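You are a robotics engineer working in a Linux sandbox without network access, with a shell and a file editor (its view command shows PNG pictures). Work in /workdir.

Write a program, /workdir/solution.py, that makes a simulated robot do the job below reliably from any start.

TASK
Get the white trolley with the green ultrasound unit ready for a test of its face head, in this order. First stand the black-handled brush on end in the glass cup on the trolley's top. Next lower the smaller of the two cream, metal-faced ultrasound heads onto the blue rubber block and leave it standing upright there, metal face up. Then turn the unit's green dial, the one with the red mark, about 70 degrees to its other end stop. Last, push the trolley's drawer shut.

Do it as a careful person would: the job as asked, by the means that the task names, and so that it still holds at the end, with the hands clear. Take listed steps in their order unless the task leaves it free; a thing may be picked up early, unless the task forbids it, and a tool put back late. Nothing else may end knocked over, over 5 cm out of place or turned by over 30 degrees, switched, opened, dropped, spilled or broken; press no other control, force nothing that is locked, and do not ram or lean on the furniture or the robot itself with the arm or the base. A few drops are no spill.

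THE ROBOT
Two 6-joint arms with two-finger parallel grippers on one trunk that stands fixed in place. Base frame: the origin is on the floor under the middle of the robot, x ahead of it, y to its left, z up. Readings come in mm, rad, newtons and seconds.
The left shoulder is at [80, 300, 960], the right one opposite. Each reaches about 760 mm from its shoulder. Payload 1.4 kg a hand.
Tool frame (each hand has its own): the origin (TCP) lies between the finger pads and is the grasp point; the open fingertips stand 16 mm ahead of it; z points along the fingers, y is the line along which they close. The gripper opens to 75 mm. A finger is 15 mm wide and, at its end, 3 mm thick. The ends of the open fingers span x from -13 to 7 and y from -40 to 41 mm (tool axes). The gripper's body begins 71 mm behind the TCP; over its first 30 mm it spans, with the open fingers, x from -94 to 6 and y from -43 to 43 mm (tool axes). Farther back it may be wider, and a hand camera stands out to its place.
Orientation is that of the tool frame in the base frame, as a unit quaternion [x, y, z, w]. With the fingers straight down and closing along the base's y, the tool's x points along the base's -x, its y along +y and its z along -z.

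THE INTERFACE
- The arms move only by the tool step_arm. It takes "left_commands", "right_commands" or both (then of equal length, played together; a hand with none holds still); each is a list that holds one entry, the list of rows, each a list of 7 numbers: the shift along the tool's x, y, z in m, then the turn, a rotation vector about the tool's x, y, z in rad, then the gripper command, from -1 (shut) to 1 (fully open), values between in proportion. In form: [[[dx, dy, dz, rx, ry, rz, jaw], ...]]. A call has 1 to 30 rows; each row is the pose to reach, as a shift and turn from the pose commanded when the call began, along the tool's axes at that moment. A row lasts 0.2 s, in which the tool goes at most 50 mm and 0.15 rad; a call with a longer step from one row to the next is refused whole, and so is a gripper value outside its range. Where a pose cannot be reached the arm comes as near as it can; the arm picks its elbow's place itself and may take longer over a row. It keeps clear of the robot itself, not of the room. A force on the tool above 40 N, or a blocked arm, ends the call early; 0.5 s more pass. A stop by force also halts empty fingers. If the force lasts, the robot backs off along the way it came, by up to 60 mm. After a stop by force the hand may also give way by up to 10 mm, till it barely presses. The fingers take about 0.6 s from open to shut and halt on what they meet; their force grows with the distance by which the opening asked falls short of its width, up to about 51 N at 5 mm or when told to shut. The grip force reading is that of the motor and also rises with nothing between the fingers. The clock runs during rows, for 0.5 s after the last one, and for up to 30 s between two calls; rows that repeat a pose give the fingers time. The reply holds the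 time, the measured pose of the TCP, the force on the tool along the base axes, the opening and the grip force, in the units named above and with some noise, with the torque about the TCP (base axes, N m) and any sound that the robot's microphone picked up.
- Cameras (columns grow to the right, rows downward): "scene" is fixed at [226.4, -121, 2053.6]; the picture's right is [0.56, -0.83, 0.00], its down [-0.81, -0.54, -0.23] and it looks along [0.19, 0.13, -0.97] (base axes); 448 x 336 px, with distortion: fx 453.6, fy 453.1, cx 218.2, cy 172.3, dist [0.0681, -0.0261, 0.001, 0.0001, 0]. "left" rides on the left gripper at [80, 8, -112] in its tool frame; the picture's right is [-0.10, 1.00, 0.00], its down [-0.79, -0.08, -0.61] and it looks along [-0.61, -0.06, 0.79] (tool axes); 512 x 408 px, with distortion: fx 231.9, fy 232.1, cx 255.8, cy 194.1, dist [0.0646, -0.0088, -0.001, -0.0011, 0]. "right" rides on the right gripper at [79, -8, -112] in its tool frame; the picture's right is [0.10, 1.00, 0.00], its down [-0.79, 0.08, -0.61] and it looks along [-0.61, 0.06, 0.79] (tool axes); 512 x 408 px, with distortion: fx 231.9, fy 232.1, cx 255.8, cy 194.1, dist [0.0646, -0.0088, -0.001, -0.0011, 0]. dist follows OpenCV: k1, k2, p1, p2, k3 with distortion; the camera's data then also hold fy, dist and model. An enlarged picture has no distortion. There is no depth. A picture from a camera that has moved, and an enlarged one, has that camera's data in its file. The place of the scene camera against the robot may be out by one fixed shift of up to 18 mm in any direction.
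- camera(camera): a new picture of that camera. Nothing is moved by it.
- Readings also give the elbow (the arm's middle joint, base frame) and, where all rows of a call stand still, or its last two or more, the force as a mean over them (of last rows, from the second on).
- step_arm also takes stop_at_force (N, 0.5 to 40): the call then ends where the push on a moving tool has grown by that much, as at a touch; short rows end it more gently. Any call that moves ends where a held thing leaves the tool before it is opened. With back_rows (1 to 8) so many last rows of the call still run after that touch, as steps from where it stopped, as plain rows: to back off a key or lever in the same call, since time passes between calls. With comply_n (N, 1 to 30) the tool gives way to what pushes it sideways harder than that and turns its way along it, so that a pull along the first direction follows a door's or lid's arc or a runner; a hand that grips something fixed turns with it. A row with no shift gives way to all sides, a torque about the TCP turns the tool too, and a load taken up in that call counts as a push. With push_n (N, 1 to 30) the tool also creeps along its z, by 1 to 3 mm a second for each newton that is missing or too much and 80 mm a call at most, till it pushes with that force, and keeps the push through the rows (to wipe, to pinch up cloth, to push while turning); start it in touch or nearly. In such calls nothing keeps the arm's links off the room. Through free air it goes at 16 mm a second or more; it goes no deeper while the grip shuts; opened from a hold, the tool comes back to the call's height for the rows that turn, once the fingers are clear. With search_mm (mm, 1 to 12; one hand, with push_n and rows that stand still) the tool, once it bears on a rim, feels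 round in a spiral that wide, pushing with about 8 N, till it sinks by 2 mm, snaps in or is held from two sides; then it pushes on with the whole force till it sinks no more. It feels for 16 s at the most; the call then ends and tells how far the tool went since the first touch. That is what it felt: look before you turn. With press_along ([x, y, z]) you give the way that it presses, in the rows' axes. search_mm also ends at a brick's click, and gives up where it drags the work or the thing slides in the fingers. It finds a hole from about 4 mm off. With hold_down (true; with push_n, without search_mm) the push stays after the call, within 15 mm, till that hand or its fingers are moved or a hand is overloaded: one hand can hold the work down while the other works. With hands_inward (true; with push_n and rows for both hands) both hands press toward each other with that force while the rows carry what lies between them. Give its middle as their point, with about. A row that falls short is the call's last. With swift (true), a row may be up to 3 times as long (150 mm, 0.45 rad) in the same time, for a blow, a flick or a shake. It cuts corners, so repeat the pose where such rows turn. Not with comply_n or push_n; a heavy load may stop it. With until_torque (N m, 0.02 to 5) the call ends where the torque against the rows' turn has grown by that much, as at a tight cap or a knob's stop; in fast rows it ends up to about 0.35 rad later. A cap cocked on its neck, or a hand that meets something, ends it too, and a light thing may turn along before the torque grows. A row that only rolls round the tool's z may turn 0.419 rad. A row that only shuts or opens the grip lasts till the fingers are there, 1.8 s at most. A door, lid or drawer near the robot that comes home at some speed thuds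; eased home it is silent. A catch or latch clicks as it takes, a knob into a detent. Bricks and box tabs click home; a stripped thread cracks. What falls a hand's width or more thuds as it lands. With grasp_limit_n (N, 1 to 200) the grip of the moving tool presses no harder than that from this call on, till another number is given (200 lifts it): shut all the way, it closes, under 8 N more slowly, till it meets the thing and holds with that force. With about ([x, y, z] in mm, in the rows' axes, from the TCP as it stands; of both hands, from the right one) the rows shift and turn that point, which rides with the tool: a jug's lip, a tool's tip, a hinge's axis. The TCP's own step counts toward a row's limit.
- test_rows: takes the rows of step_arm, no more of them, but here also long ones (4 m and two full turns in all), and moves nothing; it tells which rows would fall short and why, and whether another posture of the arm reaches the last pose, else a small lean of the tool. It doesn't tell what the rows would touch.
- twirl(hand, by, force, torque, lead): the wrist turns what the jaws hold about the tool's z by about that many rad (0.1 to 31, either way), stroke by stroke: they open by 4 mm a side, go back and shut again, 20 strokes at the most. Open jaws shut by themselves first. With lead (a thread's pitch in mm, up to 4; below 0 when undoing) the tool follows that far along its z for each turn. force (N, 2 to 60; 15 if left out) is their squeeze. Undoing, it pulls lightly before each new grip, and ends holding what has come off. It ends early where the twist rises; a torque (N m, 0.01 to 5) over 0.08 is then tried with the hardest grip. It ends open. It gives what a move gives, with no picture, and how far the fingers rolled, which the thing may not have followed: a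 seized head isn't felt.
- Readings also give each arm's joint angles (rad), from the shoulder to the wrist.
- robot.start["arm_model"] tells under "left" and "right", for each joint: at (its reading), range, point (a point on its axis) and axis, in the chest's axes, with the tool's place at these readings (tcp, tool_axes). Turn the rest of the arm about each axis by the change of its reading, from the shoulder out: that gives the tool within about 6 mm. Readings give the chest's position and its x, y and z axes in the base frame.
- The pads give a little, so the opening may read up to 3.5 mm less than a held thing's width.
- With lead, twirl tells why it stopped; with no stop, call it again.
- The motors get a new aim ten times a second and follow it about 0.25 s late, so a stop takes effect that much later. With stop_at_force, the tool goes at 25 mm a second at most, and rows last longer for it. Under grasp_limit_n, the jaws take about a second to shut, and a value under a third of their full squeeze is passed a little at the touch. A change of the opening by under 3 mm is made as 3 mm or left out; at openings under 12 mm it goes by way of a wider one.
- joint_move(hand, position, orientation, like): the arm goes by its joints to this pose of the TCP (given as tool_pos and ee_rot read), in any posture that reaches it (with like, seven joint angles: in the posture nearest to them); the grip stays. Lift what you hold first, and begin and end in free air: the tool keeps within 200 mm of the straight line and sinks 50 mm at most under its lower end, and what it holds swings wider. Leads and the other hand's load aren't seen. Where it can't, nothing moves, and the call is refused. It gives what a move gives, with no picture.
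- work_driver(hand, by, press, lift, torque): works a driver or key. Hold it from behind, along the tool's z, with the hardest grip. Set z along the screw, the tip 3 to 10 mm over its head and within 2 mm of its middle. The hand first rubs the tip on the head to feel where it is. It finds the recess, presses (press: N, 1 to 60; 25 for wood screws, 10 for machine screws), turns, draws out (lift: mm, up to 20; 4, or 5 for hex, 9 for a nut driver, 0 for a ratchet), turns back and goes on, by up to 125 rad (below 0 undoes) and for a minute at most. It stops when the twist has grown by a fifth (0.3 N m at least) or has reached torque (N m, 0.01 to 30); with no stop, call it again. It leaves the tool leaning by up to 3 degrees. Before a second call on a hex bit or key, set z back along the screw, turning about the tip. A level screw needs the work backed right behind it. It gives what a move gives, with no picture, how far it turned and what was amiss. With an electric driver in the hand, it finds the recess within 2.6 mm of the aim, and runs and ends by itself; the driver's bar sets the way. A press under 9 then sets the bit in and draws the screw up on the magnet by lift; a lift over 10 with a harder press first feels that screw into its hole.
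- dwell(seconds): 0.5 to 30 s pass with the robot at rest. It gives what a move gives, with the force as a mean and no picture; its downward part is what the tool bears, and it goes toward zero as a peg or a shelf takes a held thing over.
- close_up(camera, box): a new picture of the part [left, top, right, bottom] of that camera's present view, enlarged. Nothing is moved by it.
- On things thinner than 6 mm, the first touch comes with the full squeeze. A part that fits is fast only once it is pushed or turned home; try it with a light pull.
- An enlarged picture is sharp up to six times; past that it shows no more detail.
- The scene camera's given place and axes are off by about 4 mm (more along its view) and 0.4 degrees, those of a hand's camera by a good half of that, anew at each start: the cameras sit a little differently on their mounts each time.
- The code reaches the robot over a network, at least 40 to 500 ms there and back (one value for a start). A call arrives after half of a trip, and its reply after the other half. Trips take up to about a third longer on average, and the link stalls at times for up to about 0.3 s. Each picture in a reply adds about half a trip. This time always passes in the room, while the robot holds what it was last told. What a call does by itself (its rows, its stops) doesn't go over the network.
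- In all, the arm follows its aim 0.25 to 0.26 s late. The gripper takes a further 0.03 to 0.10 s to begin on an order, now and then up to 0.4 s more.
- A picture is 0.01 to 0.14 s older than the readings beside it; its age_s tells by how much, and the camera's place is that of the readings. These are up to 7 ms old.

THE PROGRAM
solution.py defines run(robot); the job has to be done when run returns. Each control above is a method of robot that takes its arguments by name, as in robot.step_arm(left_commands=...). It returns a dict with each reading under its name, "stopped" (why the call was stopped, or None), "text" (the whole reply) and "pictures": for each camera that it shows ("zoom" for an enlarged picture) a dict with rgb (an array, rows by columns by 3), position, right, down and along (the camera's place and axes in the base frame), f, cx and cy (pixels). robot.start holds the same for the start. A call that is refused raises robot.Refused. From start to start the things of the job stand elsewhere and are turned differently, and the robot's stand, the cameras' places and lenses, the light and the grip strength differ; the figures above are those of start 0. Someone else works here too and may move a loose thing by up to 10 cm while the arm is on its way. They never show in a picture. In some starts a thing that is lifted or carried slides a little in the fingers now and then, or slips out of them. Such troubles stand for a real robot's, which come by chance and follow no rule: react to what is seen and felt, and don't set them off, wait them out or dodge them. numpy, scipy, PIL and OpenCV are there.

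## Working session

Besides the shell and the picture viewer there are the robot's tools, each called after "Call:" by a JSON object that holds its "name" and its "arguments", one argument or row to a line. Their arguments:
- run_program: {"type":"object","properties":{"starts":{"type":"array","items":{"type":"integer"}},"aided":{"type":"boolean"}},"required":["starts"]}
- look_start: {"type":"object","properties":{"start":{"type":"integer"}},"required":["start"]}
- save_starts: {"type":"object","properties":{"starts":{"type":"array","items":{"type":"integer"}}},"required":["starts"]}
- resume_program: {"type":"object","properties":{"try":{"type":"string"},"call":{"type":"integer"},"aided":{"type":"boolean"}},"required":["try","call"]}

Start 0 reads:
time: 0.0
left_tool_pos: [395.7, 300.1, 887.1]
left_ee_rot: [0.004, 1.0, 0.003, -0.003]
left_wrist_force: [-0.3, -0.2, 0.3]
left_torque: [0.0, 0.01, 0.0]
left_grip_width: 75.0
left_finger_force: 0.1
left_joint angles: [0.003, 0.464, 0.0, 1.623, 1.059, 1.576, -0.005]
left_elbow: [197.8, 300.0, 1196.1]
right_tool_pos: [397.1, -299.3, 884.1]
right_ee_rot: [-0.006, 1.0, -0.003, 0.0]
right_wrist_force: [0.0, -0.3, -0.2]
right_torque: [0.03, -0.01, 0.02]
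right_grip_width: 75.0
right_finger_force: 0.0
right_joint angles: [0.005, 0.468, 0.0, 1.628, 1.044, 1.576, -0.007]
right_elbow: [199.1, -299.1, 1196.0]
chest position: [-0.1, 0.2, 960.0]
chest axes: [[1.0, 0.0, 0.0], [0.0, 1.0, 0.0], [0.0, 0.0, 1.0]]
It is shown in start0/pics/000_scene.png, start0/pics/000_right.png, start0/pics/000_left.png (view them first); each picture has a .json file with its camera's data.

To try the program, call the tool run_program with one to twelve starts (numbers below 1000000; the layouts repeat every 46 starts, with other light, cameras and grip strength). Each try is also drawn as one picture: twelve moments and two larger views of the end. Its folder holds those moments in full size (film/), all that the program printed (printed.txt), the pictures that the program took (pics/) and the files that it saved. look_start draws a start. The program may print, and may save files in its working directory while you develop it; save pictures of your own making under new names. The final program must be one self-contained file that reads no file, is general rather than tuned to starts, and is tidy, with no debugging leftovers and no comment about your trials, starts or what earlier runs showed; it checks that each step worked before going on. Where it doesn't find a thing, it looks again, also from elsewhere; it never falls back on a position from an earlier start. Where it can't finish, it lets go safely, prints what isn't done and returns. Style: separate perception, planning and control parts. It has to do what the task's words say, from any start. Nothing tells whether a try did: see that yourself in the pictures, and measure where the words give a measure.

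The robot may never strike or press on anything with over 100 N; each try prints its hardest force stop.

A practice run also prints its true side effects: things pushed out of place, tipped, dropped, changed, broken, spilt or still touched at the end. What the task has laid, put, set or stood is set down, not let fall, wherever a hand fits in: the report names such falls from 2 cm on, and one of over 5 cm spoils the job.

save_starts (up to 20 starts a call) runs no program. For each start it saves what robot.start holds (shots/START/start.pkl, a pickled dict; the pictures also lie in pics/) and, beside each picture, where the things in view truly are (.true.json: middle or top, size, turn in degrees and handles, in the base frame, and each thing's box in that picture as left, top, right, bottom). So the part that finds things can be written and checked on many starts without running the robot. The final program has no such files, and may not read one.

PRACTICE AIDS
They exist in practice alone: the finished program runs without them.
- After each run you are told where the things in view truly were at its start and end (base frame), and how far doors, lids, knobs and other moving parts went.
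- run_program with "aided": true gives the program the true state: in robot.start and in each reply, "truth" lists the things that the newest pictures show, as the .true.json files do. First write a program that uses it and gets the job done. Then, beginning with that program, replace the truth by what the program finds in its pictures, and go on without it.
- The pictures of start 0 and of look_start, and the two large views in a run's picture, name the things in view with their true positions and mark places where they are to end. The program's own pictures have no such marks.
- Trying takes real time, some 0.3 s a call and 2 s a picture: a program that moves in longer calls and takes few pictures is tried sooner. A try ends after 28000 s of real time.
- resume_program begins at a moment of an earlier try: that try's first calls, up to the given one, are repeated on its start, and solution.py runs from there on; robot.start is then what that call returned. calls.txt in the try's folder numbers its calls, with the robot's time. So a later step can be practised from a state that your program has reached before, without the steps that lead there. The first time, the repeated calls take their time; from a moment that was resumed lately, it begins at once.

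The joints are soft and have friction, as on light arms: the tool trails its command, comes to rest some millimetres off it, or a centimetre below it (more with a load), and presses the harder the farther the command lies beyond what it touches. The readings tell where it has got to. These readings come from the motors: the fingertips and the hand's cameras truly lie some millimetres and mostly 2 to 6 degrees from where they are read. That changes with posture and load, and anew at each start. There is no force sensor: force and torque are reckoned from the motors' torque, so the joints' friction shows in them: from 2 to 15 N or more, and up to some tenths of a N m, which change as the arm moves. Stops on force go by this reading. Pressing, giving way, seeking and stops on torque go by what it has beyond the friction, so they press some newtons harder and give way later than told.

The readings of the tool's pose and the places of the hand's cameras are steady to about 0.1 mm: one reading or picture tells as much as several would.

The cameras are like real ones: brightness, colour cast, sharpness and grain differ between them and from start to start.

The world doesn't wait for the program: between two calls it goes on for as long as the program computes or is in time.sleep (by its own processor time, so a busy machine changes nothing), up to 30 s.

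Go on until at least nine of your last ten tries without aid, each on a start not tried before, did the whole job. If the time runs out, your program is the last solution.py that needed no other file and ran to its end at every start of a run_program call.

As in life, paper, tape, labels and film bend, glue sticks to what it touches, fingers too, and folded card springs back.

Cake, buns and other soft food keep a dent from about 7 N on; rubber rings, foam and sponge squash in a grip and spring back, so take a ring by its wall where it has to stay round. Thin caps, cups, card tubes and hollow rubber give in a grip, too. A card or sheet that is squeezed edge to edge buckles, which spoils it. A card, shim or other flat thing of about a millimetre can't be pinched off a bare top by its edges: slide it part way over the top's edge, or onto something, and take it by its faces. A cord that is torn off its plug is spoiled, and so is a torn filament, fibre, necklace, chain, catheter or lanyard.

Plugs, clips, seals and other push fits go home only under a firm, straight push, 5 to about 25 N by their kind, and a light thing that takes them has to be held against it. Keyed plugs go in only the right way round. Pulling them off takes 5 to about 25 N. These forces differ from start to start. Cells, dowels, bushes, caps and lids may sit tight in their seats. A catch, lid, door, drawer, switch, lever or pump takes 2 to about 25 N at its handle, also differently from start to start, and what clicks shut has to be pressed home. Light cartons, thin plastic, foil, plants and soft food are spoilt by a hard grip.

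```bash
cd /workdir; ls -laR . | head -50; cat start0/pics/*.json; nproc; free -g; python3 -V; pip list 2>/dev/null
```

```text
.:
total 16
drwxr-xr-x  4 agent agent 4096 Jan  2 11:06 .
drwxr-xr-x 22 root  root  4096 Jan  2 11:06 ..
drwxr-xr-x  2 agent agent 4096 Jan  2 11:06 pics
drwxr-xr-x  3 agent agent 4096 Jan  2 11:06 start0

./pics:
total 8
drwxr-xr-x 2 agent agent 4096 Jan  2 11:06 .
drwxr-xr-x 4 agent agent 4096 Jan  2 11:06 ..

./start0:
total 12
drwxr-xr-x 3 agent agent 4096 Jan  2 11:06 .
drwxr-xr-x 4 agent agent 4096 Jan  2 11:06 ..
drwxr-xr-x 2 agent agent 4096 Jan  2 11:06 pics

./start0/pics:
total 780
drwxr-xr-x 2 agent agent   4096 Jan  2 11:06 .
drwxr-xr-x 3 agent agent   4096 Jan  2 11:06 ..
-rw-r--r-- 1 agent agent    275 Jan  1  1970 000_left.json
-rw-r--r-- 1 agent agent 257645 Jan  1  1970 000_left.png
-rw-r--r-- 1 agent agent    274 Jan  1  1970 000_right.json
-rw-r--r-- 1 agent agent 289629 Jan  1  1970 000_right.png
-rw-r--r-- 1 agent agent    272 Jan  1  1970 000_scene.json
-rw-r--r-- 1 agent agent 228048 Jan  1  1970 000_scene.png
{"position": [316.8, 307.1, 999.9], "right": [0.1044, 0.9945, 0.0056], "down": [0.7893, -0.0863, 0.6079], "along": [0.6051, -0.0591, -0.7939], "f": 231.9, "cx": 255.8, "cy": 194.1, "fy": 232.1, "dist": [0.0646, -0.0088, -0.001, -0.0011, 0], "model": "radial", "age_s": 0.107}{"position": [318.4, -307.2, 997.0], "right": [-0.1101, 0.9939, -0.0043], "down": [0.7855, 0.0897, 0.6124], "along": [0.609, 0.064, -0.7905], "f": 231.9, "cx": 255.8, "cy": 194.1, "fy": 232.1, "dist": [0.0646, -0.0088, -0.001, -0.0011, 0], "model": "radial", "age_s": 0.088}{"position": [226.4, -121.0, 2053.6], "right": [0.5571, -0.8305, 0.0], "down": [-0.8081, -0.542, -0.2307], "along": [0.1916, 0.1285, -0.973], "f": 453.6, "cx": 218.2, "cy": 172.3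, "fy": 453.1, "dist": [0.0681, -0.0261, 0.001, 0.0001, 0], "model": "radial", "age_s": 0.102}2
               total        used        free      shared  buff/cache   available
Mem:               3           0           3           0           0           3
Swap:              0           0           0
Python 3.13.15
```

View /workdir/start0/pics/000_scene.png

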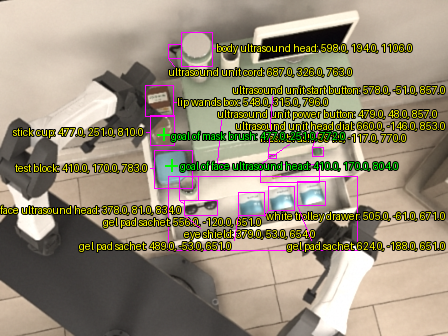

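View /workdir/start0/pics/000_right.png

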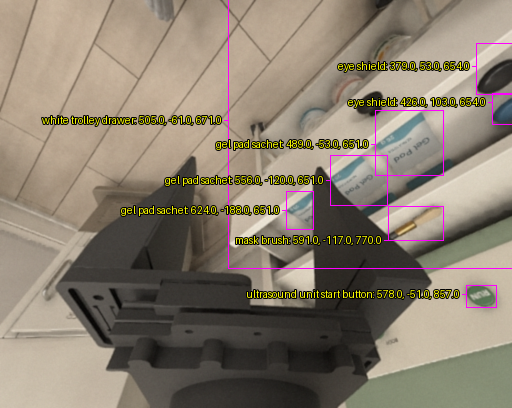

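View /workdir/start0/pics/000_left.png

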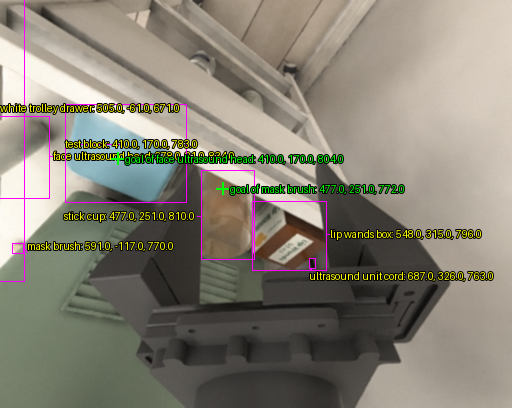

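Call:
{"name": "save_starts", "arguments": {
  "starts": [0,1,2,3,4,5,6,7,8,9,10,11,12,13,14,15,16,17,18,19]
}}

```text
shots/0: start.pkl, pics/000_scene.true.json, pics/000_right.true.json, pics/000_left.true.json
shots/1: start.pkl, pics/000_scene.true.json, pics/000_right.true.json, pics/000_left.true.json
shots/2: start.pkl, pics/000_scene.true.json, pics/000_right.true.json, pics/000_left.true.json
shots/3: start.pkl, pics/000_scene.true.json, pics/000_right.true.json, pics/000_left.true.json
shots/4: start.pkl, pics/000_scene.true.json, pics/000_right.true.json, pics/000_left.true.json
shots/5: start.pkl, pics/000_scene.true.json, pics/000_right.true.json, pics/000_left.true.json
shots/6: start.pkl, pics/000_scene.true.json, pics/000_right.true.json, pics/000_left.true.json
shots/7: start.pkl, pics/000_scene.true.json, pics/000_right.true.json, pics/000_left.true.json
shots/8: start.pkl, pics/000_scene.true.json, pics/000_right.true.json, pics/000_left.true.json
shots/9: start.pkl, pics/000_scene.true.json, pics/000_right.true.json, pics/000_left.true.json
shots/10: start.pkl, pics/000_scene.true.json, pics/000_right.true.json, pics/000_left.true.json
shots/11: start.pkl, pics/000_scene.true.json, pics/000_right.true.json, pics/000_left.true.json
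shots/12: start.pkl, pics/000_scene.true.json, pics/000_right.true.json, pics/000_left.true.json
shots/13: start.pkl, pics/000_scene.true.json, pics/000_right.true.json, pics/000_left.true.json
shots/14: start.pkl, pics/000_scene.true.json, pics/000_right.true.json, pics/000_left.true.json
shots/15: start.pkl, pics/000_scene.true.json, pics/000_right.true.json, pics/000_left.true.json
shots/16: start.pkl, pics/000_scene.true.json, pics/000_right.true.json, pics/000_left.true.json
shots/17: start.pkl, pics/000_scene.true.json, pics/000_right.true.json, pics/000_left.true.json
shots/18: start.pkl, pics/000_scene.true.json, pics/000_right.true.json, pics/000_left.true.json
shots/19: start.pkl, pics/000_scene.true.json, pics/000_right.true.json, pics/000_left.true.json
```

Call:
{"name": "look_start", "arguments": {
  "start": 1
}}

```text
time: 0.0
left_tool_pos: [396.7, 302.8, 885.7]
left_ee_rot: [0.001, 1.0, 0.004, 0.0]
left_wrist_force: [-0.7, 0.1, -0.5]
left_torque: [-0.03, 0.0, 0.02]
left_grip_width: 74.9
left_finger_force: 0.1
left_joint angles: [-0.003, 0.464, 0.0, 1.63, 1.047, 1.578, -0.005]
left_elbow: [198.1, 301.0, 1196.2]
right_tool_pos: [399.0, -299.4, 884.1]
right_ee_rot: [-0.005, 1.0, -0.003, 0.004]
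right_wrist_force: [0.4, 0.3, 0.1]
right_torque: [0.03, 0.04, 0.0]
right_grip_width: 74.9
right_finger_force: 0.0
right_joint angles: [0.005, 0.468, 0.0, 1.628, 1.038, 1.576, -0.005]
right_elbow: [199.1, -299.0, 1196.0]
chest position: [0.0, 0.2, 960.1]
chest axes: [[1.0, 0.0, 0.0], [0.0, 1.0, 0.0], [0.0, 0.0, 1.0]]
pictures: runs/002_start1/pics/000_scene.png, runs/002_start1/pics/000_right.png, runs/002_start1/pics/000_left.png
```

```bash
cd /workdir; ls -R shots/0; cat shots/0/pics/000_scene.true.json; echo; python3 -c "
import pickle
s=pickle.load(open('shots/0/start.pkl','rb'))
for k,v in s.items():
    if k=='pictures':
        for c,p in v.items(): print(c,{a:(b if a!='rgb' else b.shape) for a,b in p.items()})
    else: print(k,v)
"; python3 -c "
import numpy, scipy, cv2, PIL; print(numpy.__version__, scipy.__version__, cv2.__version__, PIL.__version__)
import importlib.metadata as m
print([d.metadata['Name'] for d in m.distributions()])"; which gcc g++ cc
```

```text
shots/0:
pics
start.pkl

shots/0/pics:
000_left.json
000_left.png
000_left.true.json
000_right.json
000_right.png
000_right.true.json
000_scene.json
000_scene.png
000_scene.true.json
{"time_s": 0.0, "things": [{"name": "mask brush", "centre": [591.0, -117.0, 770.0], "size": [175.0, 17.0, 11.0], "yaw": 139.0, "tilt": 0, "foot_top_z": [765.0, 776.0], "box": [260, 164, 319, 182]}, {"name": "stick cup", "centre": [477.0, 251.0, 810.0], "size": [64.0, 62.0, 90.0], "yaw": -135.0, "tilt": 0, "foot_top_z": [765.0, 855.0], "box": [150, 115, 174, 145]}, {"name": "face ultrasound head", "centre": [378.0, 81.0, 834.0], "size": [50.0, 49.0, 138.0], "yaw": -135.0, "tilt": 0, "foot_top_z": [765.0, 903.0], "box": [179, 176, 198, 200]}, {"name": "test block", "centre": [410.0, 170.0, 783.0], "size": [100.0, 100.0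, 36.0], "yaw": -135.0, "tilt": 0, "foot_top_z": [765.0, 801.0], "box": [154, 150, 192, 188]}, {"name": "ultrasound unit head dial", "centre": [660.0, -146.0, 853.0], "handles": [[659.0, -147.0, 853.0]], "moves": "turns", "axis": [0.71, 0.71, 0.0], "pivot": [667.0, -139.0, 853.0], "now": 0.0, "shut_open": [0.0, 70.0], "box": [312, 147, 323, 156]}, {"name": "white trolley drawer", "centre": [505.0, -61.0, 671.0], "handles": [[408.0, -158.0, 708.0]], "moves": "slides", "axis": [-0.71, -0.71, 0.0], "now": 100.0, "shut_open": [0.0, 270.0], "box": [168, 176, 357, 250]}, {"name": "lip wands box", "centre": [548.0, 315.0, 796.0], "size": [66.0, 66.0, 62.0], "yaw": -45.0, "tilt": 0, "foot_top_z": [765.0, 827.0], "box": [145, 85, 173, 116]}, {"name": "ultrasound unit power button", "centre": [479.0, 48.0, 857.0], "handles": [[477.0, 46.0, 857.0]], "moves": "slides", "axis": [0.71, 0.71, 0.0], "now": -0.0, "shut_open": [0.0, 2.0], "box": [217, 163, 226, 167]}, {"name": "ultrasound unit start button", "centre": [578.0, -51.0, 857.0], "handles": [[576.0, -53.0, 857.0]], "moves": "slides", "axis": [0.71, 0.71, 0.0], "now": -0.0, "shut_open": [0.0, 2.0], "box": [268, 154, 276, 158]}, {"name": "eye shield", "centre": [426.0, 103.0, 654.0], "size": [107.0, 36.0, 14.0], "yaw": -49.0, "tilt": 0, "foot_top_z": [647.0, 661.0]}, {"name": "ultrasound unit cord", "centre": [687.0, 326.0, 763.0], "corners": [[695.0, 207.0, 965.0], [703.0, 349.0, 703.0], [647.0, 326.0, 941.0], [695.0, 207.0, 965.0]], "top_z": 998.0, "box": [168, 44, 181, 58]}, {"name": "body ultrasound head", "centre": [598.0, 194.0, 1106.0], "size": [68.0, 66.0, 138.0], "yaw": -135.0, "tilt": 0, "foot_top_z": [1037.0, 1175.0], "box": [181, 32, 212, 66]}, {"name": "gel pad sachet", "centre": [556.0, -120.0, 651.0], "size": [75.0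, 110.0, 7.0], "yaw": -42.0, "tilt": 0, "foot_top_z": [647.0, 654.0], "box": [268, 186, 294, 210]}, {"name": "eye shield", "centre": [379.0, 53.0, 654.0], "size": [107.0, 36.0, 14.0], "yaw": -41.0, "tilt": 0, "foot_top_z": [647.0, 661.0], "box": [184, 200, 217, 215]}, {"name": "gel pad sachet", "centre": [624.0, -188.0, 651.0], "size": [75.0, 110.0, 7.0], "yaw": -42.0, "tilt": 0, "foot_top_z": [647.0, 654.0], "box": [297, 181, 325, 205]}, {"name": "gel pad sachet", "centre": [489.0, -53.0, 651.0], "size": [75.0, 110.0, 7.0], "yaw": -46.0, "tilt": 0, "foot_top_z": [647.0, 654.0], "box": [238, 192, 264, 215]}]}
stopped None
text time: 0.0
left_tool_pos: [395.7, 300.1, 887.1]
left_ee_rot: [0.004, 1.0, 0.003, -0.003]
left_wrist_force: [-0.3, -0.2, 0.3]
left_torque: [0.0, 0.01, 0.0]
left_grip_width: 75.0
left_finger_force: 0.1
left_joint angles: [0.003, 0.464, 0.0, 1.623, 1.059, 1.576, -0.005]
left_elbow: [197.8, 300.0, 1196.1]
right_tool_pos: [397.1, -299.3, 884.1]
right_ee_rot: [-0.006, 1.0, -0.003, 0.0]
right_wrist_force: [0.0, -0.3, -0.2]
right_torque: [0.03, -0.01, 0.02]
right_grip_width: 75.0
right_finger_force: 0.0
right_joint angles: [0.005, 0.468, 0.0, 1.628, 1.044, 1.576, -0.007]
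right_elbow: [199.1, -299.1, 1196.0]
chest position: [-0.1, 0.2, 960.0]
chest axes: [[1.0, 0.0, 0.0], [0.0, 1.0, 0.0], [0.0, 0.0, 1.0]]
time 0.0
left_tool_pos [395.7, 300.1, 887.1]
left_ee_rot [0.004, 1.0, 0.003, -0.003]
left_wrist_force [-0.3, -0.2, 0.3]
left_torque [0.0, 0.01, 0.0]
left_grip_width 75.0
left_finger_force 0.1
left_joint angles [0.003, 0.464, 0.0, 1.623, 1.059, 1.576, -0.005]
left_elbow [197.8, 300.0, 1196.1]
right_tool_pos [397.1, -299.3, 884.1]
right_ee_rot [-0.006, 1.0, -0.003, 0.0]
right_wrist_force [0.0, -0.3, -0.2]
right_torque [0.03, -0.01, 0.02]
right_grip_width 75.0
right_finger_force 0.0
right_joint angles [0.005, 0.468, 0.0, 1.628, 1.044, 1.576, -0.007]
right_elbow [199.1, -299.1, 1196.0]
chest position [-0.1, 0.2, 960.0]
chest axes [[1.0, 0.0, 0.0], [0.0, 1.0, 0.0], [0.0, 0.0, 1.0]]
scene {'position': array([ 226.4, -121. , 2053.6]), 'right': array([ 0.5571, -0.8305,  0.    ]), 'down': array([-0.8081, -0.542 , -0.2307]), 'along': array([ 0.1916,  0.1285, -0.973 ]), 'f': 453.6, 'cx': 218.2, 'cy': 172.3, 'fy': 453.1, 'dist': array([ 0.0681, -0.0261,  0.001 ,  0.0001,  0.    ]), 'model': 'radial', 'age_s': 0.102, 'rgb': (336, 448, 3)}
right {'position': array([ 318.4, -307.2,  997. ]), 'right': array([-0.1101,  0.9939, -0.0043]), 'down': array([0.7855, 0.0897, 0.6124]), 'along': array([ 0.609 ,  0.064 , -0.7905]), 'f': 231.9, 'cx': 255.8, 'cy': 194.1, 'fy': 232.1, 'dist': array([ 0.0646, -0.0088, -0.001 , -0.0011,  0.    ]), 'model': 'radial', 'age_s': 0.088, 'rgb': (408, 512, 3)}
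left {'position': array([316.8, 307.1, 999.9]), 'right': array([0.1044, 0.9945, 0.0056]), 'down': array([ 0.7893, -0.0863,  0.6079]), 'along': array([ 0.6051, -0.0591, -0.7939]), 'f': 231.9, 'cx': 255.8, 'cy': 194.1, 'fy': 232.1, 'dist': array([ 0.0646, -0.0088, -0.001 , -0.0011,  0.    ]), 'model': 'radial', 'age_s': 0.107, 'rgb': (408, 512, 3)}
arm_model {'left': {'at': [0.00332, 0.46426, 0.0, 1.62333, 1.05889, 1.57638, -0.00471], 'range': [[-2.58309, 3.01942], [-1.53589, 2.05949], [0.0, 0.0], [0.03491, 3.05433], [-1.53589, 1.53589], [0.03491, 3.10669], [-2.05949, 2.05949]], 'point': [[60.0, 300.0, -40.9], [80.0, 299.9, 0.0], [80.0, 299.9, 0.0], [198.2, 299.5, 236.1], [440.9, 298.7, 167.2], [480.0, 298.6, 93.0], [440.3, 298.9, 57.9]], 'axis': [[0.0, 0.0, -1.0], [0.0034, 1.0, 0.0], [0.0, 0.0, 0.0], [0.0034, 1.0, 0.0], [0.0034, 1.0, 0.0], [1.0, -0.0034, -0.0049], [0.0049, -0.0056, 1.0]], 'slides': [False, False, False, False, False, False, False], 'tcp': [395.7, 300.0, -72.9], 'tool_axes': [[-1.0, 0.008, 0.005], [0.0081, 1.0, 0.0056], [-0.0049, 0.0056, -1.0]]}, 'right': {'at': [0.00524, 0.46792, 0.0, 1.62892, 1.04458, 1.57533, -0.00646], 'range': [[-2.58309, 3.01942], [-1.53589, 2.05949], [0.0, 0.0], [0.03491, 3.05433], [-1.53589, 1.53589], [0.03491, 3.10669], [-2.05949, 2.05949]], 'point': [[60.0, -300.0, -40.9], [80.0, -299.9, 0.0], [80.0, -299.9, 0.0], [199.1, -299.3, 235.6], [441.1, -298.0, 164.5], [480.6, -297.8, 90.5], [441.1, -298.2, 55.2]], 'axis': [[0.0, 0.0, 1.0], [-0.0052, 1.0, 0.0], [0.0, 0.0, 0.0], [-0.0052, 1.0, 0.0], [-0.0052, 1.0, 0.0], [-1.0, -0.0052, -0.0002], [0.0002, -0.0045, -1.0]], 'slides': [False, False, False, False, False, False, False], 'tcp': [397.1, -299.3, -75.8], 'tool_axes': [[-0.9999, -0.0116, -0.0002], [-0.0116, 0.9999, -0.0045], [0.0002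, -0.0045, -1.0]]}}
2.3.5 1.16.1 4.12.0 12.3.0
['opencv-python-headless', 'PyOpenGL', 'scipy', 'pillow', 'fsspec', 'numpy', 'absl-py', 'glfw', 'mujoco', 'etils', 'typing_extensions', 'importlib_resources', 'zipp']which: no gcc in (/usr/local/sbin:/usr/local/bin:/usr/sbin:/usr/bin:/sbin:/bin)
which: no g++ in (/usr/local/sbin:/usr/local/bin:/usr/sbin:/usr/bin:/sbin:/bin)
which: no cc in (/usr/local/sbin:/usr/local/bin:/usr/sbin:/usr/bin:/sbin:/bin)
```

Call:
{"name": "save_starts", "arguments": {
  "starts": [20,21,22,23,24,25,26,27,28,29]
}}

```text
shots/20: start.pkl, pics/000_scene.true.json, pics/000_right.true.json, pics/000_left.true.json
shots/21: start.pkl, pics/000_scene.true.json, pics/000_right.true.json, pics/000_left.true.json
shots/22: start.pkl, pics/000_scene.true.json, pics/000_right.true.json, pics/000_left.true.json
shots/23: start.pkl, pics/000_scene.true.json, pics/000_right.true.json, pics/000_left.true.json
shots/24: start.pkl, pics/000_scene.true.json, pics/000_right.true.json, pics/000_left.true.json
shots/25: start.pkl, pics/000_scene.true.json, pics/000_right.true.json, pics/000_left.true.json
shots/26: start.pkl, pics/000_scene.true.json, pics/000_right.true.json, pics/000_left.true.json
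shots/27: start.pkl, pics/000_scene.true.json, pics/000_right.true.json, pics/000_left.true.json
shots/28: start.pkl, pics/000_scene.true.json, pics/000_right.true.json, pics/000_left.true.json
shots/29: start.pkl, pics/000_scene.true.json, pics/000_right.true.json, pics/000_left.true.json
```

```bash
cd /workdir; mkdir -p tmp; cat > tools.py <<'E'
import pickle, json, numpy as np, cv2
from PIL import Image
def load(s): return pickle.load(open(f'/workdir/shots/{s}/start.pkl','rb'))
def truth(s):
    d={}
    for c in ('scene','left','right'):
        for t in json.load(open(f'/workdir/shots/{s}/pics/000_{c}.true.json'))['things']:
            d.setdefault(t['name'],t)
    return d
def montage(ims, cols, path, scale=1):
    h=max(i.shape[0] for i in ims); w=max(i.shape[1] for i in ims)
    rows=(len(ims)+cols-1)//cols
    M=np.zeros((rows*h,cols*w,3),np.uint8)
    for k,i in enumerate(ims):
        M[k//cols*h:k//cols*h+i.shape[0],k%cols*w:k%cols*w+i.shape[1]]=i
    if scale!=1: M=cv2.resize(M,None,fx=scale,fy=scale,interpolation=cv2.INTER_CUBIC if scale>1 else cv2.INTER_AREA)
    Image.fromarray(M).save(path)
E
python3 -c "
from tools import *
montage([load(0)['scene']['rgb']],1,'tmp/a.png',3)
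montage([load(s)['scene']['rgb'] for s in range(12)],4,'tmp/b.png',1)
for s in range(30):
    t=truth(s)
    def g(n):
        x=t.get(n)
        return None if x is None else (x['centre'],x.get('size'),x.get('yaw',x.get('now')))
    print(s,'brush',g('mask brush'),'cup',g('stick cup'),'head',g('face ultrasound head'),'blk',g('test block'),'dial',g('ultrasound unit head dial'),'drw',g('white trolley drawer'))
" | sed 's/\.0//g'
```

```text
Traceback (most recent call last):
  File "<string>", line 3, in <module>
    montage([load(0)['scene']['rgb']],1,'tmp/a.png',3)
             ~~~~~~~^^^^^^^^^
KeyError: 'scene'
```

View /workdir/tmp/a.png

```text
The path /workdir/tmp/a.png does not exist. Please provide a valid path.
```

View /workdir/tmp/b.png

```text
The path /workdir/tmp/b.png does not exist. Please provide a valid path.
```

```bash
cd /workdir; python3 -c "
from tools import *
montage([load(0)['pictures']['scene']['rgb']],1,'tmp/a.png',3)
montage([load(s)['pictures']['scene']['rgb'] for s in range(12)],4,'tmp/b.png',1)
for s in range(30):
    t=truth(s)
    def g(n):
        x=t.get(n)
        return None if x is None else (x['centre'],x.get('size'),x.get('yaw',x.get('now')))
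    print(s,'brush',g('mask brush'),'cup',g('stick cup'),'head',g('face ultrasound head'),'blk',g('test block'),'dial',g('ultrasound unit head dial'),'drw',g('white trolley drawer'))
" | sed 's/\.0//g'
```

```text
0 brush ([591, -117, 770], [175, 17, 11], 139) cup ([477, 251, 810], [64, 62, 90], -135) head ([378, 81, 834], [50, 49, 138], -135) blk ([410, 170, 783], [100, 100, 36], -135) dial ([660, -146, 853], None, 0) drw ([505, -61, 671], None, 100)
1 brush ([605, -142, 770], [175, 17, 11], -58) cup ([477, 251, 810], [64, 62, 90], -135) head ([378, 81, 834], [50, 49, 138], -135) blk ([410, 170, 783], [100, 100, 36], -135) dial ([660, -146, 853], None, 0) drw ([505, -61, 671], None, 100)
2 brush ([566, -178, 770], [175, 17, 11], -51) cup ([483, 163, 810], [64, 62, 90], -136) head ([378, 11, 834], [50, 49, 138], -135) blk ([410, 99, 783], [100, 100, 36], -135) dial ([660, -217, 853], None, 0) drw ([505, -131, 671], None, 100)
3 brush ([542, -154, 770], [175, 17, 11], 120) cup ([484, 182, 810], [64, 62, 90], -15) head ([396, -13, 834], [50, 49, 138], 49) blk ([410, 99, 783], [100, 100, 36], -135) dial ([660, -217, 853], None, 0) drw ([505, -131, 671], None, 100)
4 brush ([581, -122, 770], [175, 17, 11], 119) cup ([477, 251, 810], [64, 62, 90], -135) head ([378, 81, 834], [50, 49, 138], -135) blk ([410, 170, 783], [100, 100, 36], -135) dial ([660, -146, 853], None, 0) drw ([505, -61, 671], None, 100)
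5 brush ([468, -13, 770], [175, 17, 11], -44) cup ([477, 251, 810], [64, 62, 90], -135) head ([378, 81, 834], [50, 49, 138], -135) blk ([410, 170, 783], [100, 100, 36], -135) dial None drw ([505, -61, 671], None, 100)
6 brush ([468, -11, 770], [175, 17, 11], 127) cup ([477, 251, 810], [64, 62, 90], -135) head ([378, 81, 834], [50, 49, 138], -135) blk ([410, 170, 783], [100, 100, 36], -135) dial ([660, -146, 853], None, 0) drw ([505, -61, 671], None, 100)
7 brush ([525, -72, 770], [175, 17, 11], 148) cup ([477, 251, 810], [64, 62, 90], -135) head ([378, 81, 834], [50, 49, 138], -135) blk ([410, 170, 783], [100, 100, 36], -135) dial ([660, -146, 853], None, 0) drw ([505, -61, 671], None, 100)
8 brush ([546, -157, 770], [175, 17, 11], -45) cup ([495, 167, 810], [64, 62, 90], -83) head ([378, 11, 834], [50, 49, 138], -135) blk ([410, 99, 783], [100, 100, 36], -135) dial ([660, -217, 853], None, 0) drw ([505, -131, 671], None, 100)
9 brush ([546, -87, 770], [175, 17, 11], -45) cup ([489, 255, 810], [64, 62, 90], -130) head ([445, 16, 834], [50, 49, 138], -34) blk ([394, 148, 783], [100, 100, 36], -138) dial ([660, -146, 853], None, 0) drw ([505, -61, 671], None, 100)
10 brush ([492, 6, 770], [175, 17, 11], 135) cup ([477, 251, 810], [64, 62, 90], -135) head ([378, 81, 834], [50, 49, 138], -135) blk ([410, 170, 783], [100, 100, 36], -135) dial ([660, -146, 853], None, 0) drw ([505, -61, 671], None, 100)
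11 brush ([541, -154, 770], [175, 17, 11], 139) cup ([476, 193, 810], [64, 62, 90], -117) head ([378, 11, 834], [50, 49, 138], -135) blk ([410, 99, 783], [100, 100, 36], -135) dial None drw ([505, -131, 671], None, 100)
12 brush ([523, -26, 770], [175, 17, 11], -46) cup ([477, 251, 810], [64, 62, 90], -135) head ([378, 81, 834], [50, 49, 138], -135) blk ([410, 170, 783], [100, 100, 36], -135) dial ([660, -146, 853], None, 0) drw ([505, -61, 671], None, 100)
13 brush ([585, -184, 770], [175, 17, 11], -40) cup ([503, 172, 810], [64, 62, 90], 131) head ([421, -32, 834], [50, 49, 138], 57) blk ([410, 99, 783], [100, 100, 36], -135) dial ([660, -217, 853], None, 0) drw ([505, -131, 671], None, 100)
14 brush ([596, -138, 770], [175, 17, 11], 134) cup ([489, 236, 810], [64, 62, 90], -41) head ([378, 81, 834], [50, 49, 138], -135) blk ([410, 170, 783], [100, 100, 36], -135) dial ([660, -146, 853], None, 0) drw ([505, -61, 671], None, 100)
15 brush ([607, 326, 770], [175, 17, 11], -2) cup ([387, 527, 810], [64, 62, 90], 88) head ([384, 322, 834], [50, 49, 138], 179) blk ([370, 410, 783], [100, 100, 36], -90) dial ([770, 364, 853], None, 0) drw ([600, 314, 671], None, 100)
16 brush ([647, 325, 770], [175, 17, 11], 0) cup ([351, 517, 810], [64, 62, 90], 151) head ([410, 325, 834], [50, 49, 138], -90) blk ([370, 410, 783], [100, 100, 36], -90) dial ([770, 364, 853], None, 0) drw ([600, 314, 671], None, 100)
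17 brush ([543, -81, 770], [175, 17, 11], 126) cup ([491, 238, 810], [64, 62, 90], -27) head ([378, 81, 834], [50, 49, 138], -135) blk ([410, 170, 783], [100, 100, 36], -135) dial ([660, -146, 853], None, 0) drw ([505, -61, 671], None, 100)
18 brush ([580, -98, 770], [175, 17, 11], 127) cup ([548, 180, 810], [64, 62, 90], -135) head ([449, 11, 834], [50, 49, 138], -135) blk ([481, 99, 783], [100, 100, 36], -135) dial ([731, -217, 853], None, 0) drw ([576, -131, 671], None, 100)
19 brush ([697, 275, 770], [175, 17, 11], 0) cup ([410, 465, 810], [64, 62, 90], -90) head ([542, 278, 834], [50, 49, 138], 23) blk ([420, 360, 783], [100, 100, 36], -90) dial ([820, 314, 853], None, 0) drw ([650, 264, 671], None, 100)
20 brush ([586, -198, 770], [175, 17, 11], 147) cup ([477, 180, 810], [64, 62, 90], -135) head ([426, -23, 834], [50, 49, 138], 128) blk ([410, 99, 783], [100, 100, 36], -135) dial ([660, -217, 853], None, 0) drw ([505, -131, 671], None, 100)
21 brush ([599, -144, 770], [175, 17, 11], 132) cup ([499, 252, 810], [64, 62, 90], -132) head ([382, 69, 834], [50, 49, 138], 134) blk ([423, 180, 783], [100, 100, 36], 42) dial ([660, -146, 853], None, 0) drw ([505, -61, 671], None, 100)
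22 brush ([546, -87, 770], [175, 17, 11], -45) cup ([491, 255, 810], [64, 62, 90], -140) head ([378, 81, 834], [50, 49, 138], -135) blk ([410, 170, 783], [100, 100, 36], -135) dial None drw ([505, -61, 671], None, 100)
23 brush ([481, -29, 770], [175, 17, 11], -49) cup ([487, 233, 810], [64, 62, 90], -47) head ([378, 81, 834], [50, 49, 138], -135) blk ([410, 170, 783], [100, 100, 36], -135) dial ([660, -146, 853], None, 0) drw ([505, -61, 671], None, 100)
24 brush ([640, 275, 770], [175, 17, 11], 6) cup ([425, 459, 810], [64, 62, 90], 180) head ([460, 275, 834], [50, 49, 138], -90) blk ([420, 360, 783], [100, 100, 36], -90) dial ([820, 314, 853], None, 0) drw ([650, 264, 671], None, 100)
25 brush ([499, -32, 770], [175, 17, 11], -41) cup ([477, 251, 810], [64, 62, 90], -135) head ([378, 81, 834], [50, 49, 138], -135) blk ([410, 170, 783], [100, 100, 36], -135) dial ([660, -146, 853], None, 0) drw ([505, -61, 671], None, 100)
26 brush ([582, -145, 770], [175, 17, 11], -46) cup ([496, 239, 810], [64, 62, 90], 96) head ([444, 21, 834], [50, 49, 138], 40) blk ([410, 170, 783], [100, 100, 36], -135) dial ([660, -146, 853], None, 0) drw ([505, -61, 671], None, 100)
27 brush ([561, -92, 770], [175, 17, 11], -59) cup ([488, 249, 810], [64, 62, 90], -162) head ([378, 81, 834], [50, 49, 138], -135) blk ([410, 170, 783], [100, 100, 36], -135) dial ([660, -146, 853], None, 0) drw ([505, -61, 671], None, 100)
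28 brush ([617, -157, 770], [175, 17, 11], -45) cup ([548, 180, 810], [64, 62, 90], -135) head ([517, -53, 834], [50, 49, 138], -118) blk ([481, 99, 783], [100, 100, 36], -135) dial ([731, -217, 853], None, 0) drw ([576, -131, 671], None, 100)
29 brush ([566, -125, 770], [175, 17, 11], 134) cup ([484, 242, 810], [64, 62, 90], -122) head ([335, 116, 834], [50, 49, 138], -135) blk ([410, 170, 783], [100, 100, 36], -135) dial ([660, -146, 853], None, 0) drw ([505, -61, 671], None, 100)
```

View /workdir/tmp/a.png

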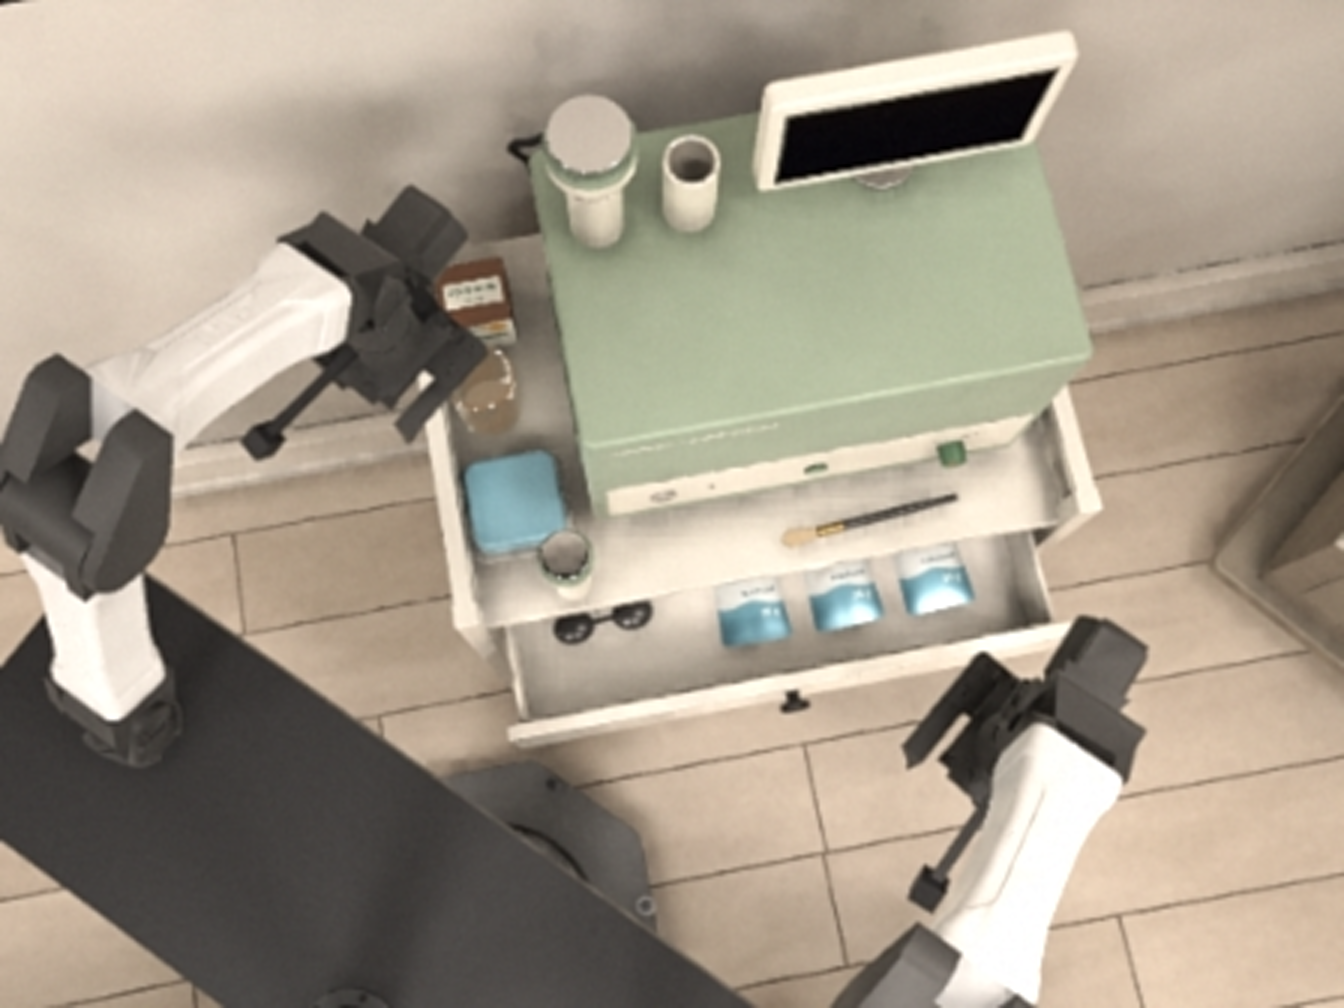

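View /workdir/tmp/b.png

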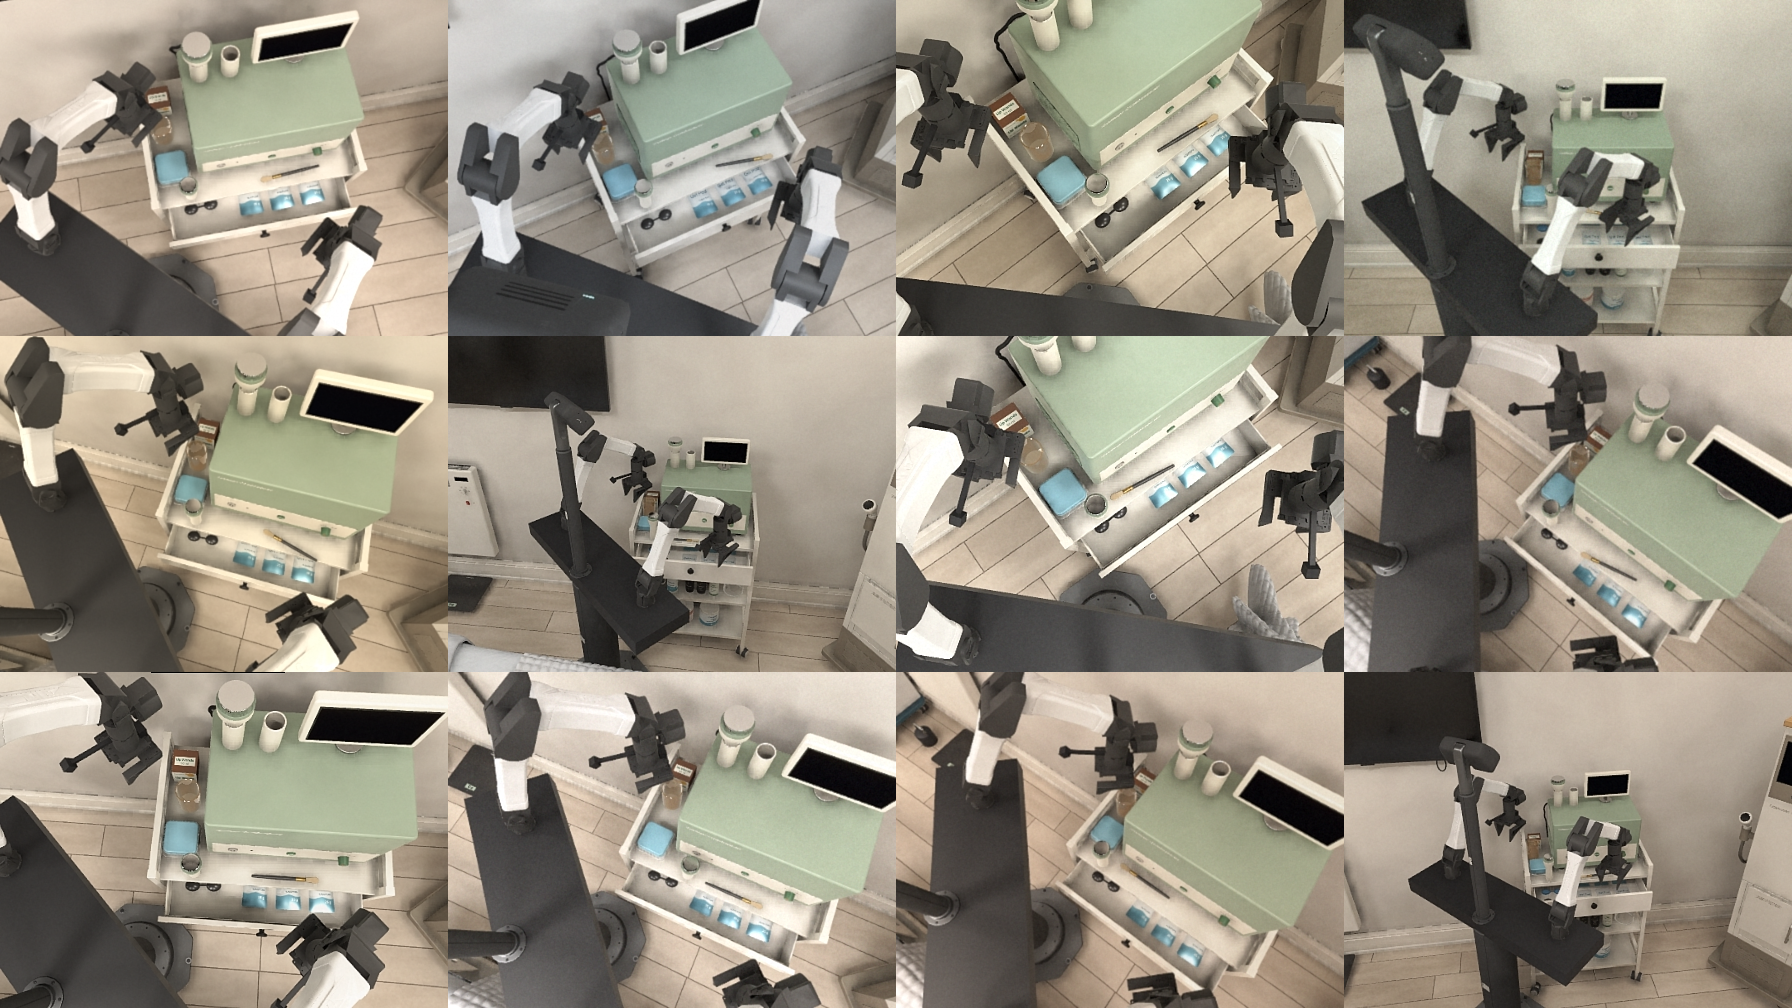

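Call:
{"name": "save_starts", "arguments": {
  "starts": [30,31,32,33,34,35,36,37,38,39,40,41,42,43,44,45]
}}

```text
shots/30: start.pkl, pics/000_scene.true.json, pics/000_right.true.json, pics/000_left.true.json
shots/31: start.pkl, pics/000_scene.true.json, pics/000_right.true.json, pics/000_left.true.json
shots/32: start.pkl, pics/000_scene.true.json, pics/000_right.true.json, pics/000_left.true.json
shots/33: start.pkl, pics/000_scene.true.json, pics/000_right.true.json, pics/000_left.true.json
shots/34: start.pkl, pics/000_scene.true.json, pics/000_right.true.json, pics/000_left.true.json
shots/35: start.pkl, pics/000_scene.true.json, pics/000_right.true.json, pics/000_left.true.json
shots/36: start.pkl, pics/000_scene.true.json, pics/000_right.true.json, pics/000_left.true.json
shots/37: start.pkl, pics/000_scene.true.json, pics/000_right.true.json, pics/000_left.true.json
shots/38: start.pkl, pics/000_scene.true.json, pics/000_right.true.json, pics/000_left.true.json
shots/39: start.pkl, pics/000_scene.true.json, pics/000_right.true.json, pics/000_left.true.json
shots/40: start.pkl, pics/000_scene.true.json, pics/000_right.true.json, pics/000_left.true.json
shots/41: start.pkl, pics/000_scene.true.json, pics/000_right.true.json, pics/000_left.true.json
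shots/42: start.pkl, pics/000_scene.true.json, pics/000_right.true.json, pics/000_left.true.json
shots/43: start.pkl, pics/000_scene.true.json, pics/000_right.true.json, pics/000_left.true.json
shots/44: start.pkl, pics/000_scene.true.json, pics/000_right.true.json, pics/000_left.true.json
shots/45: start.pkl, pics/000_scene.true.json, pics/000_right.true.json, pics/000_left.true.json
```

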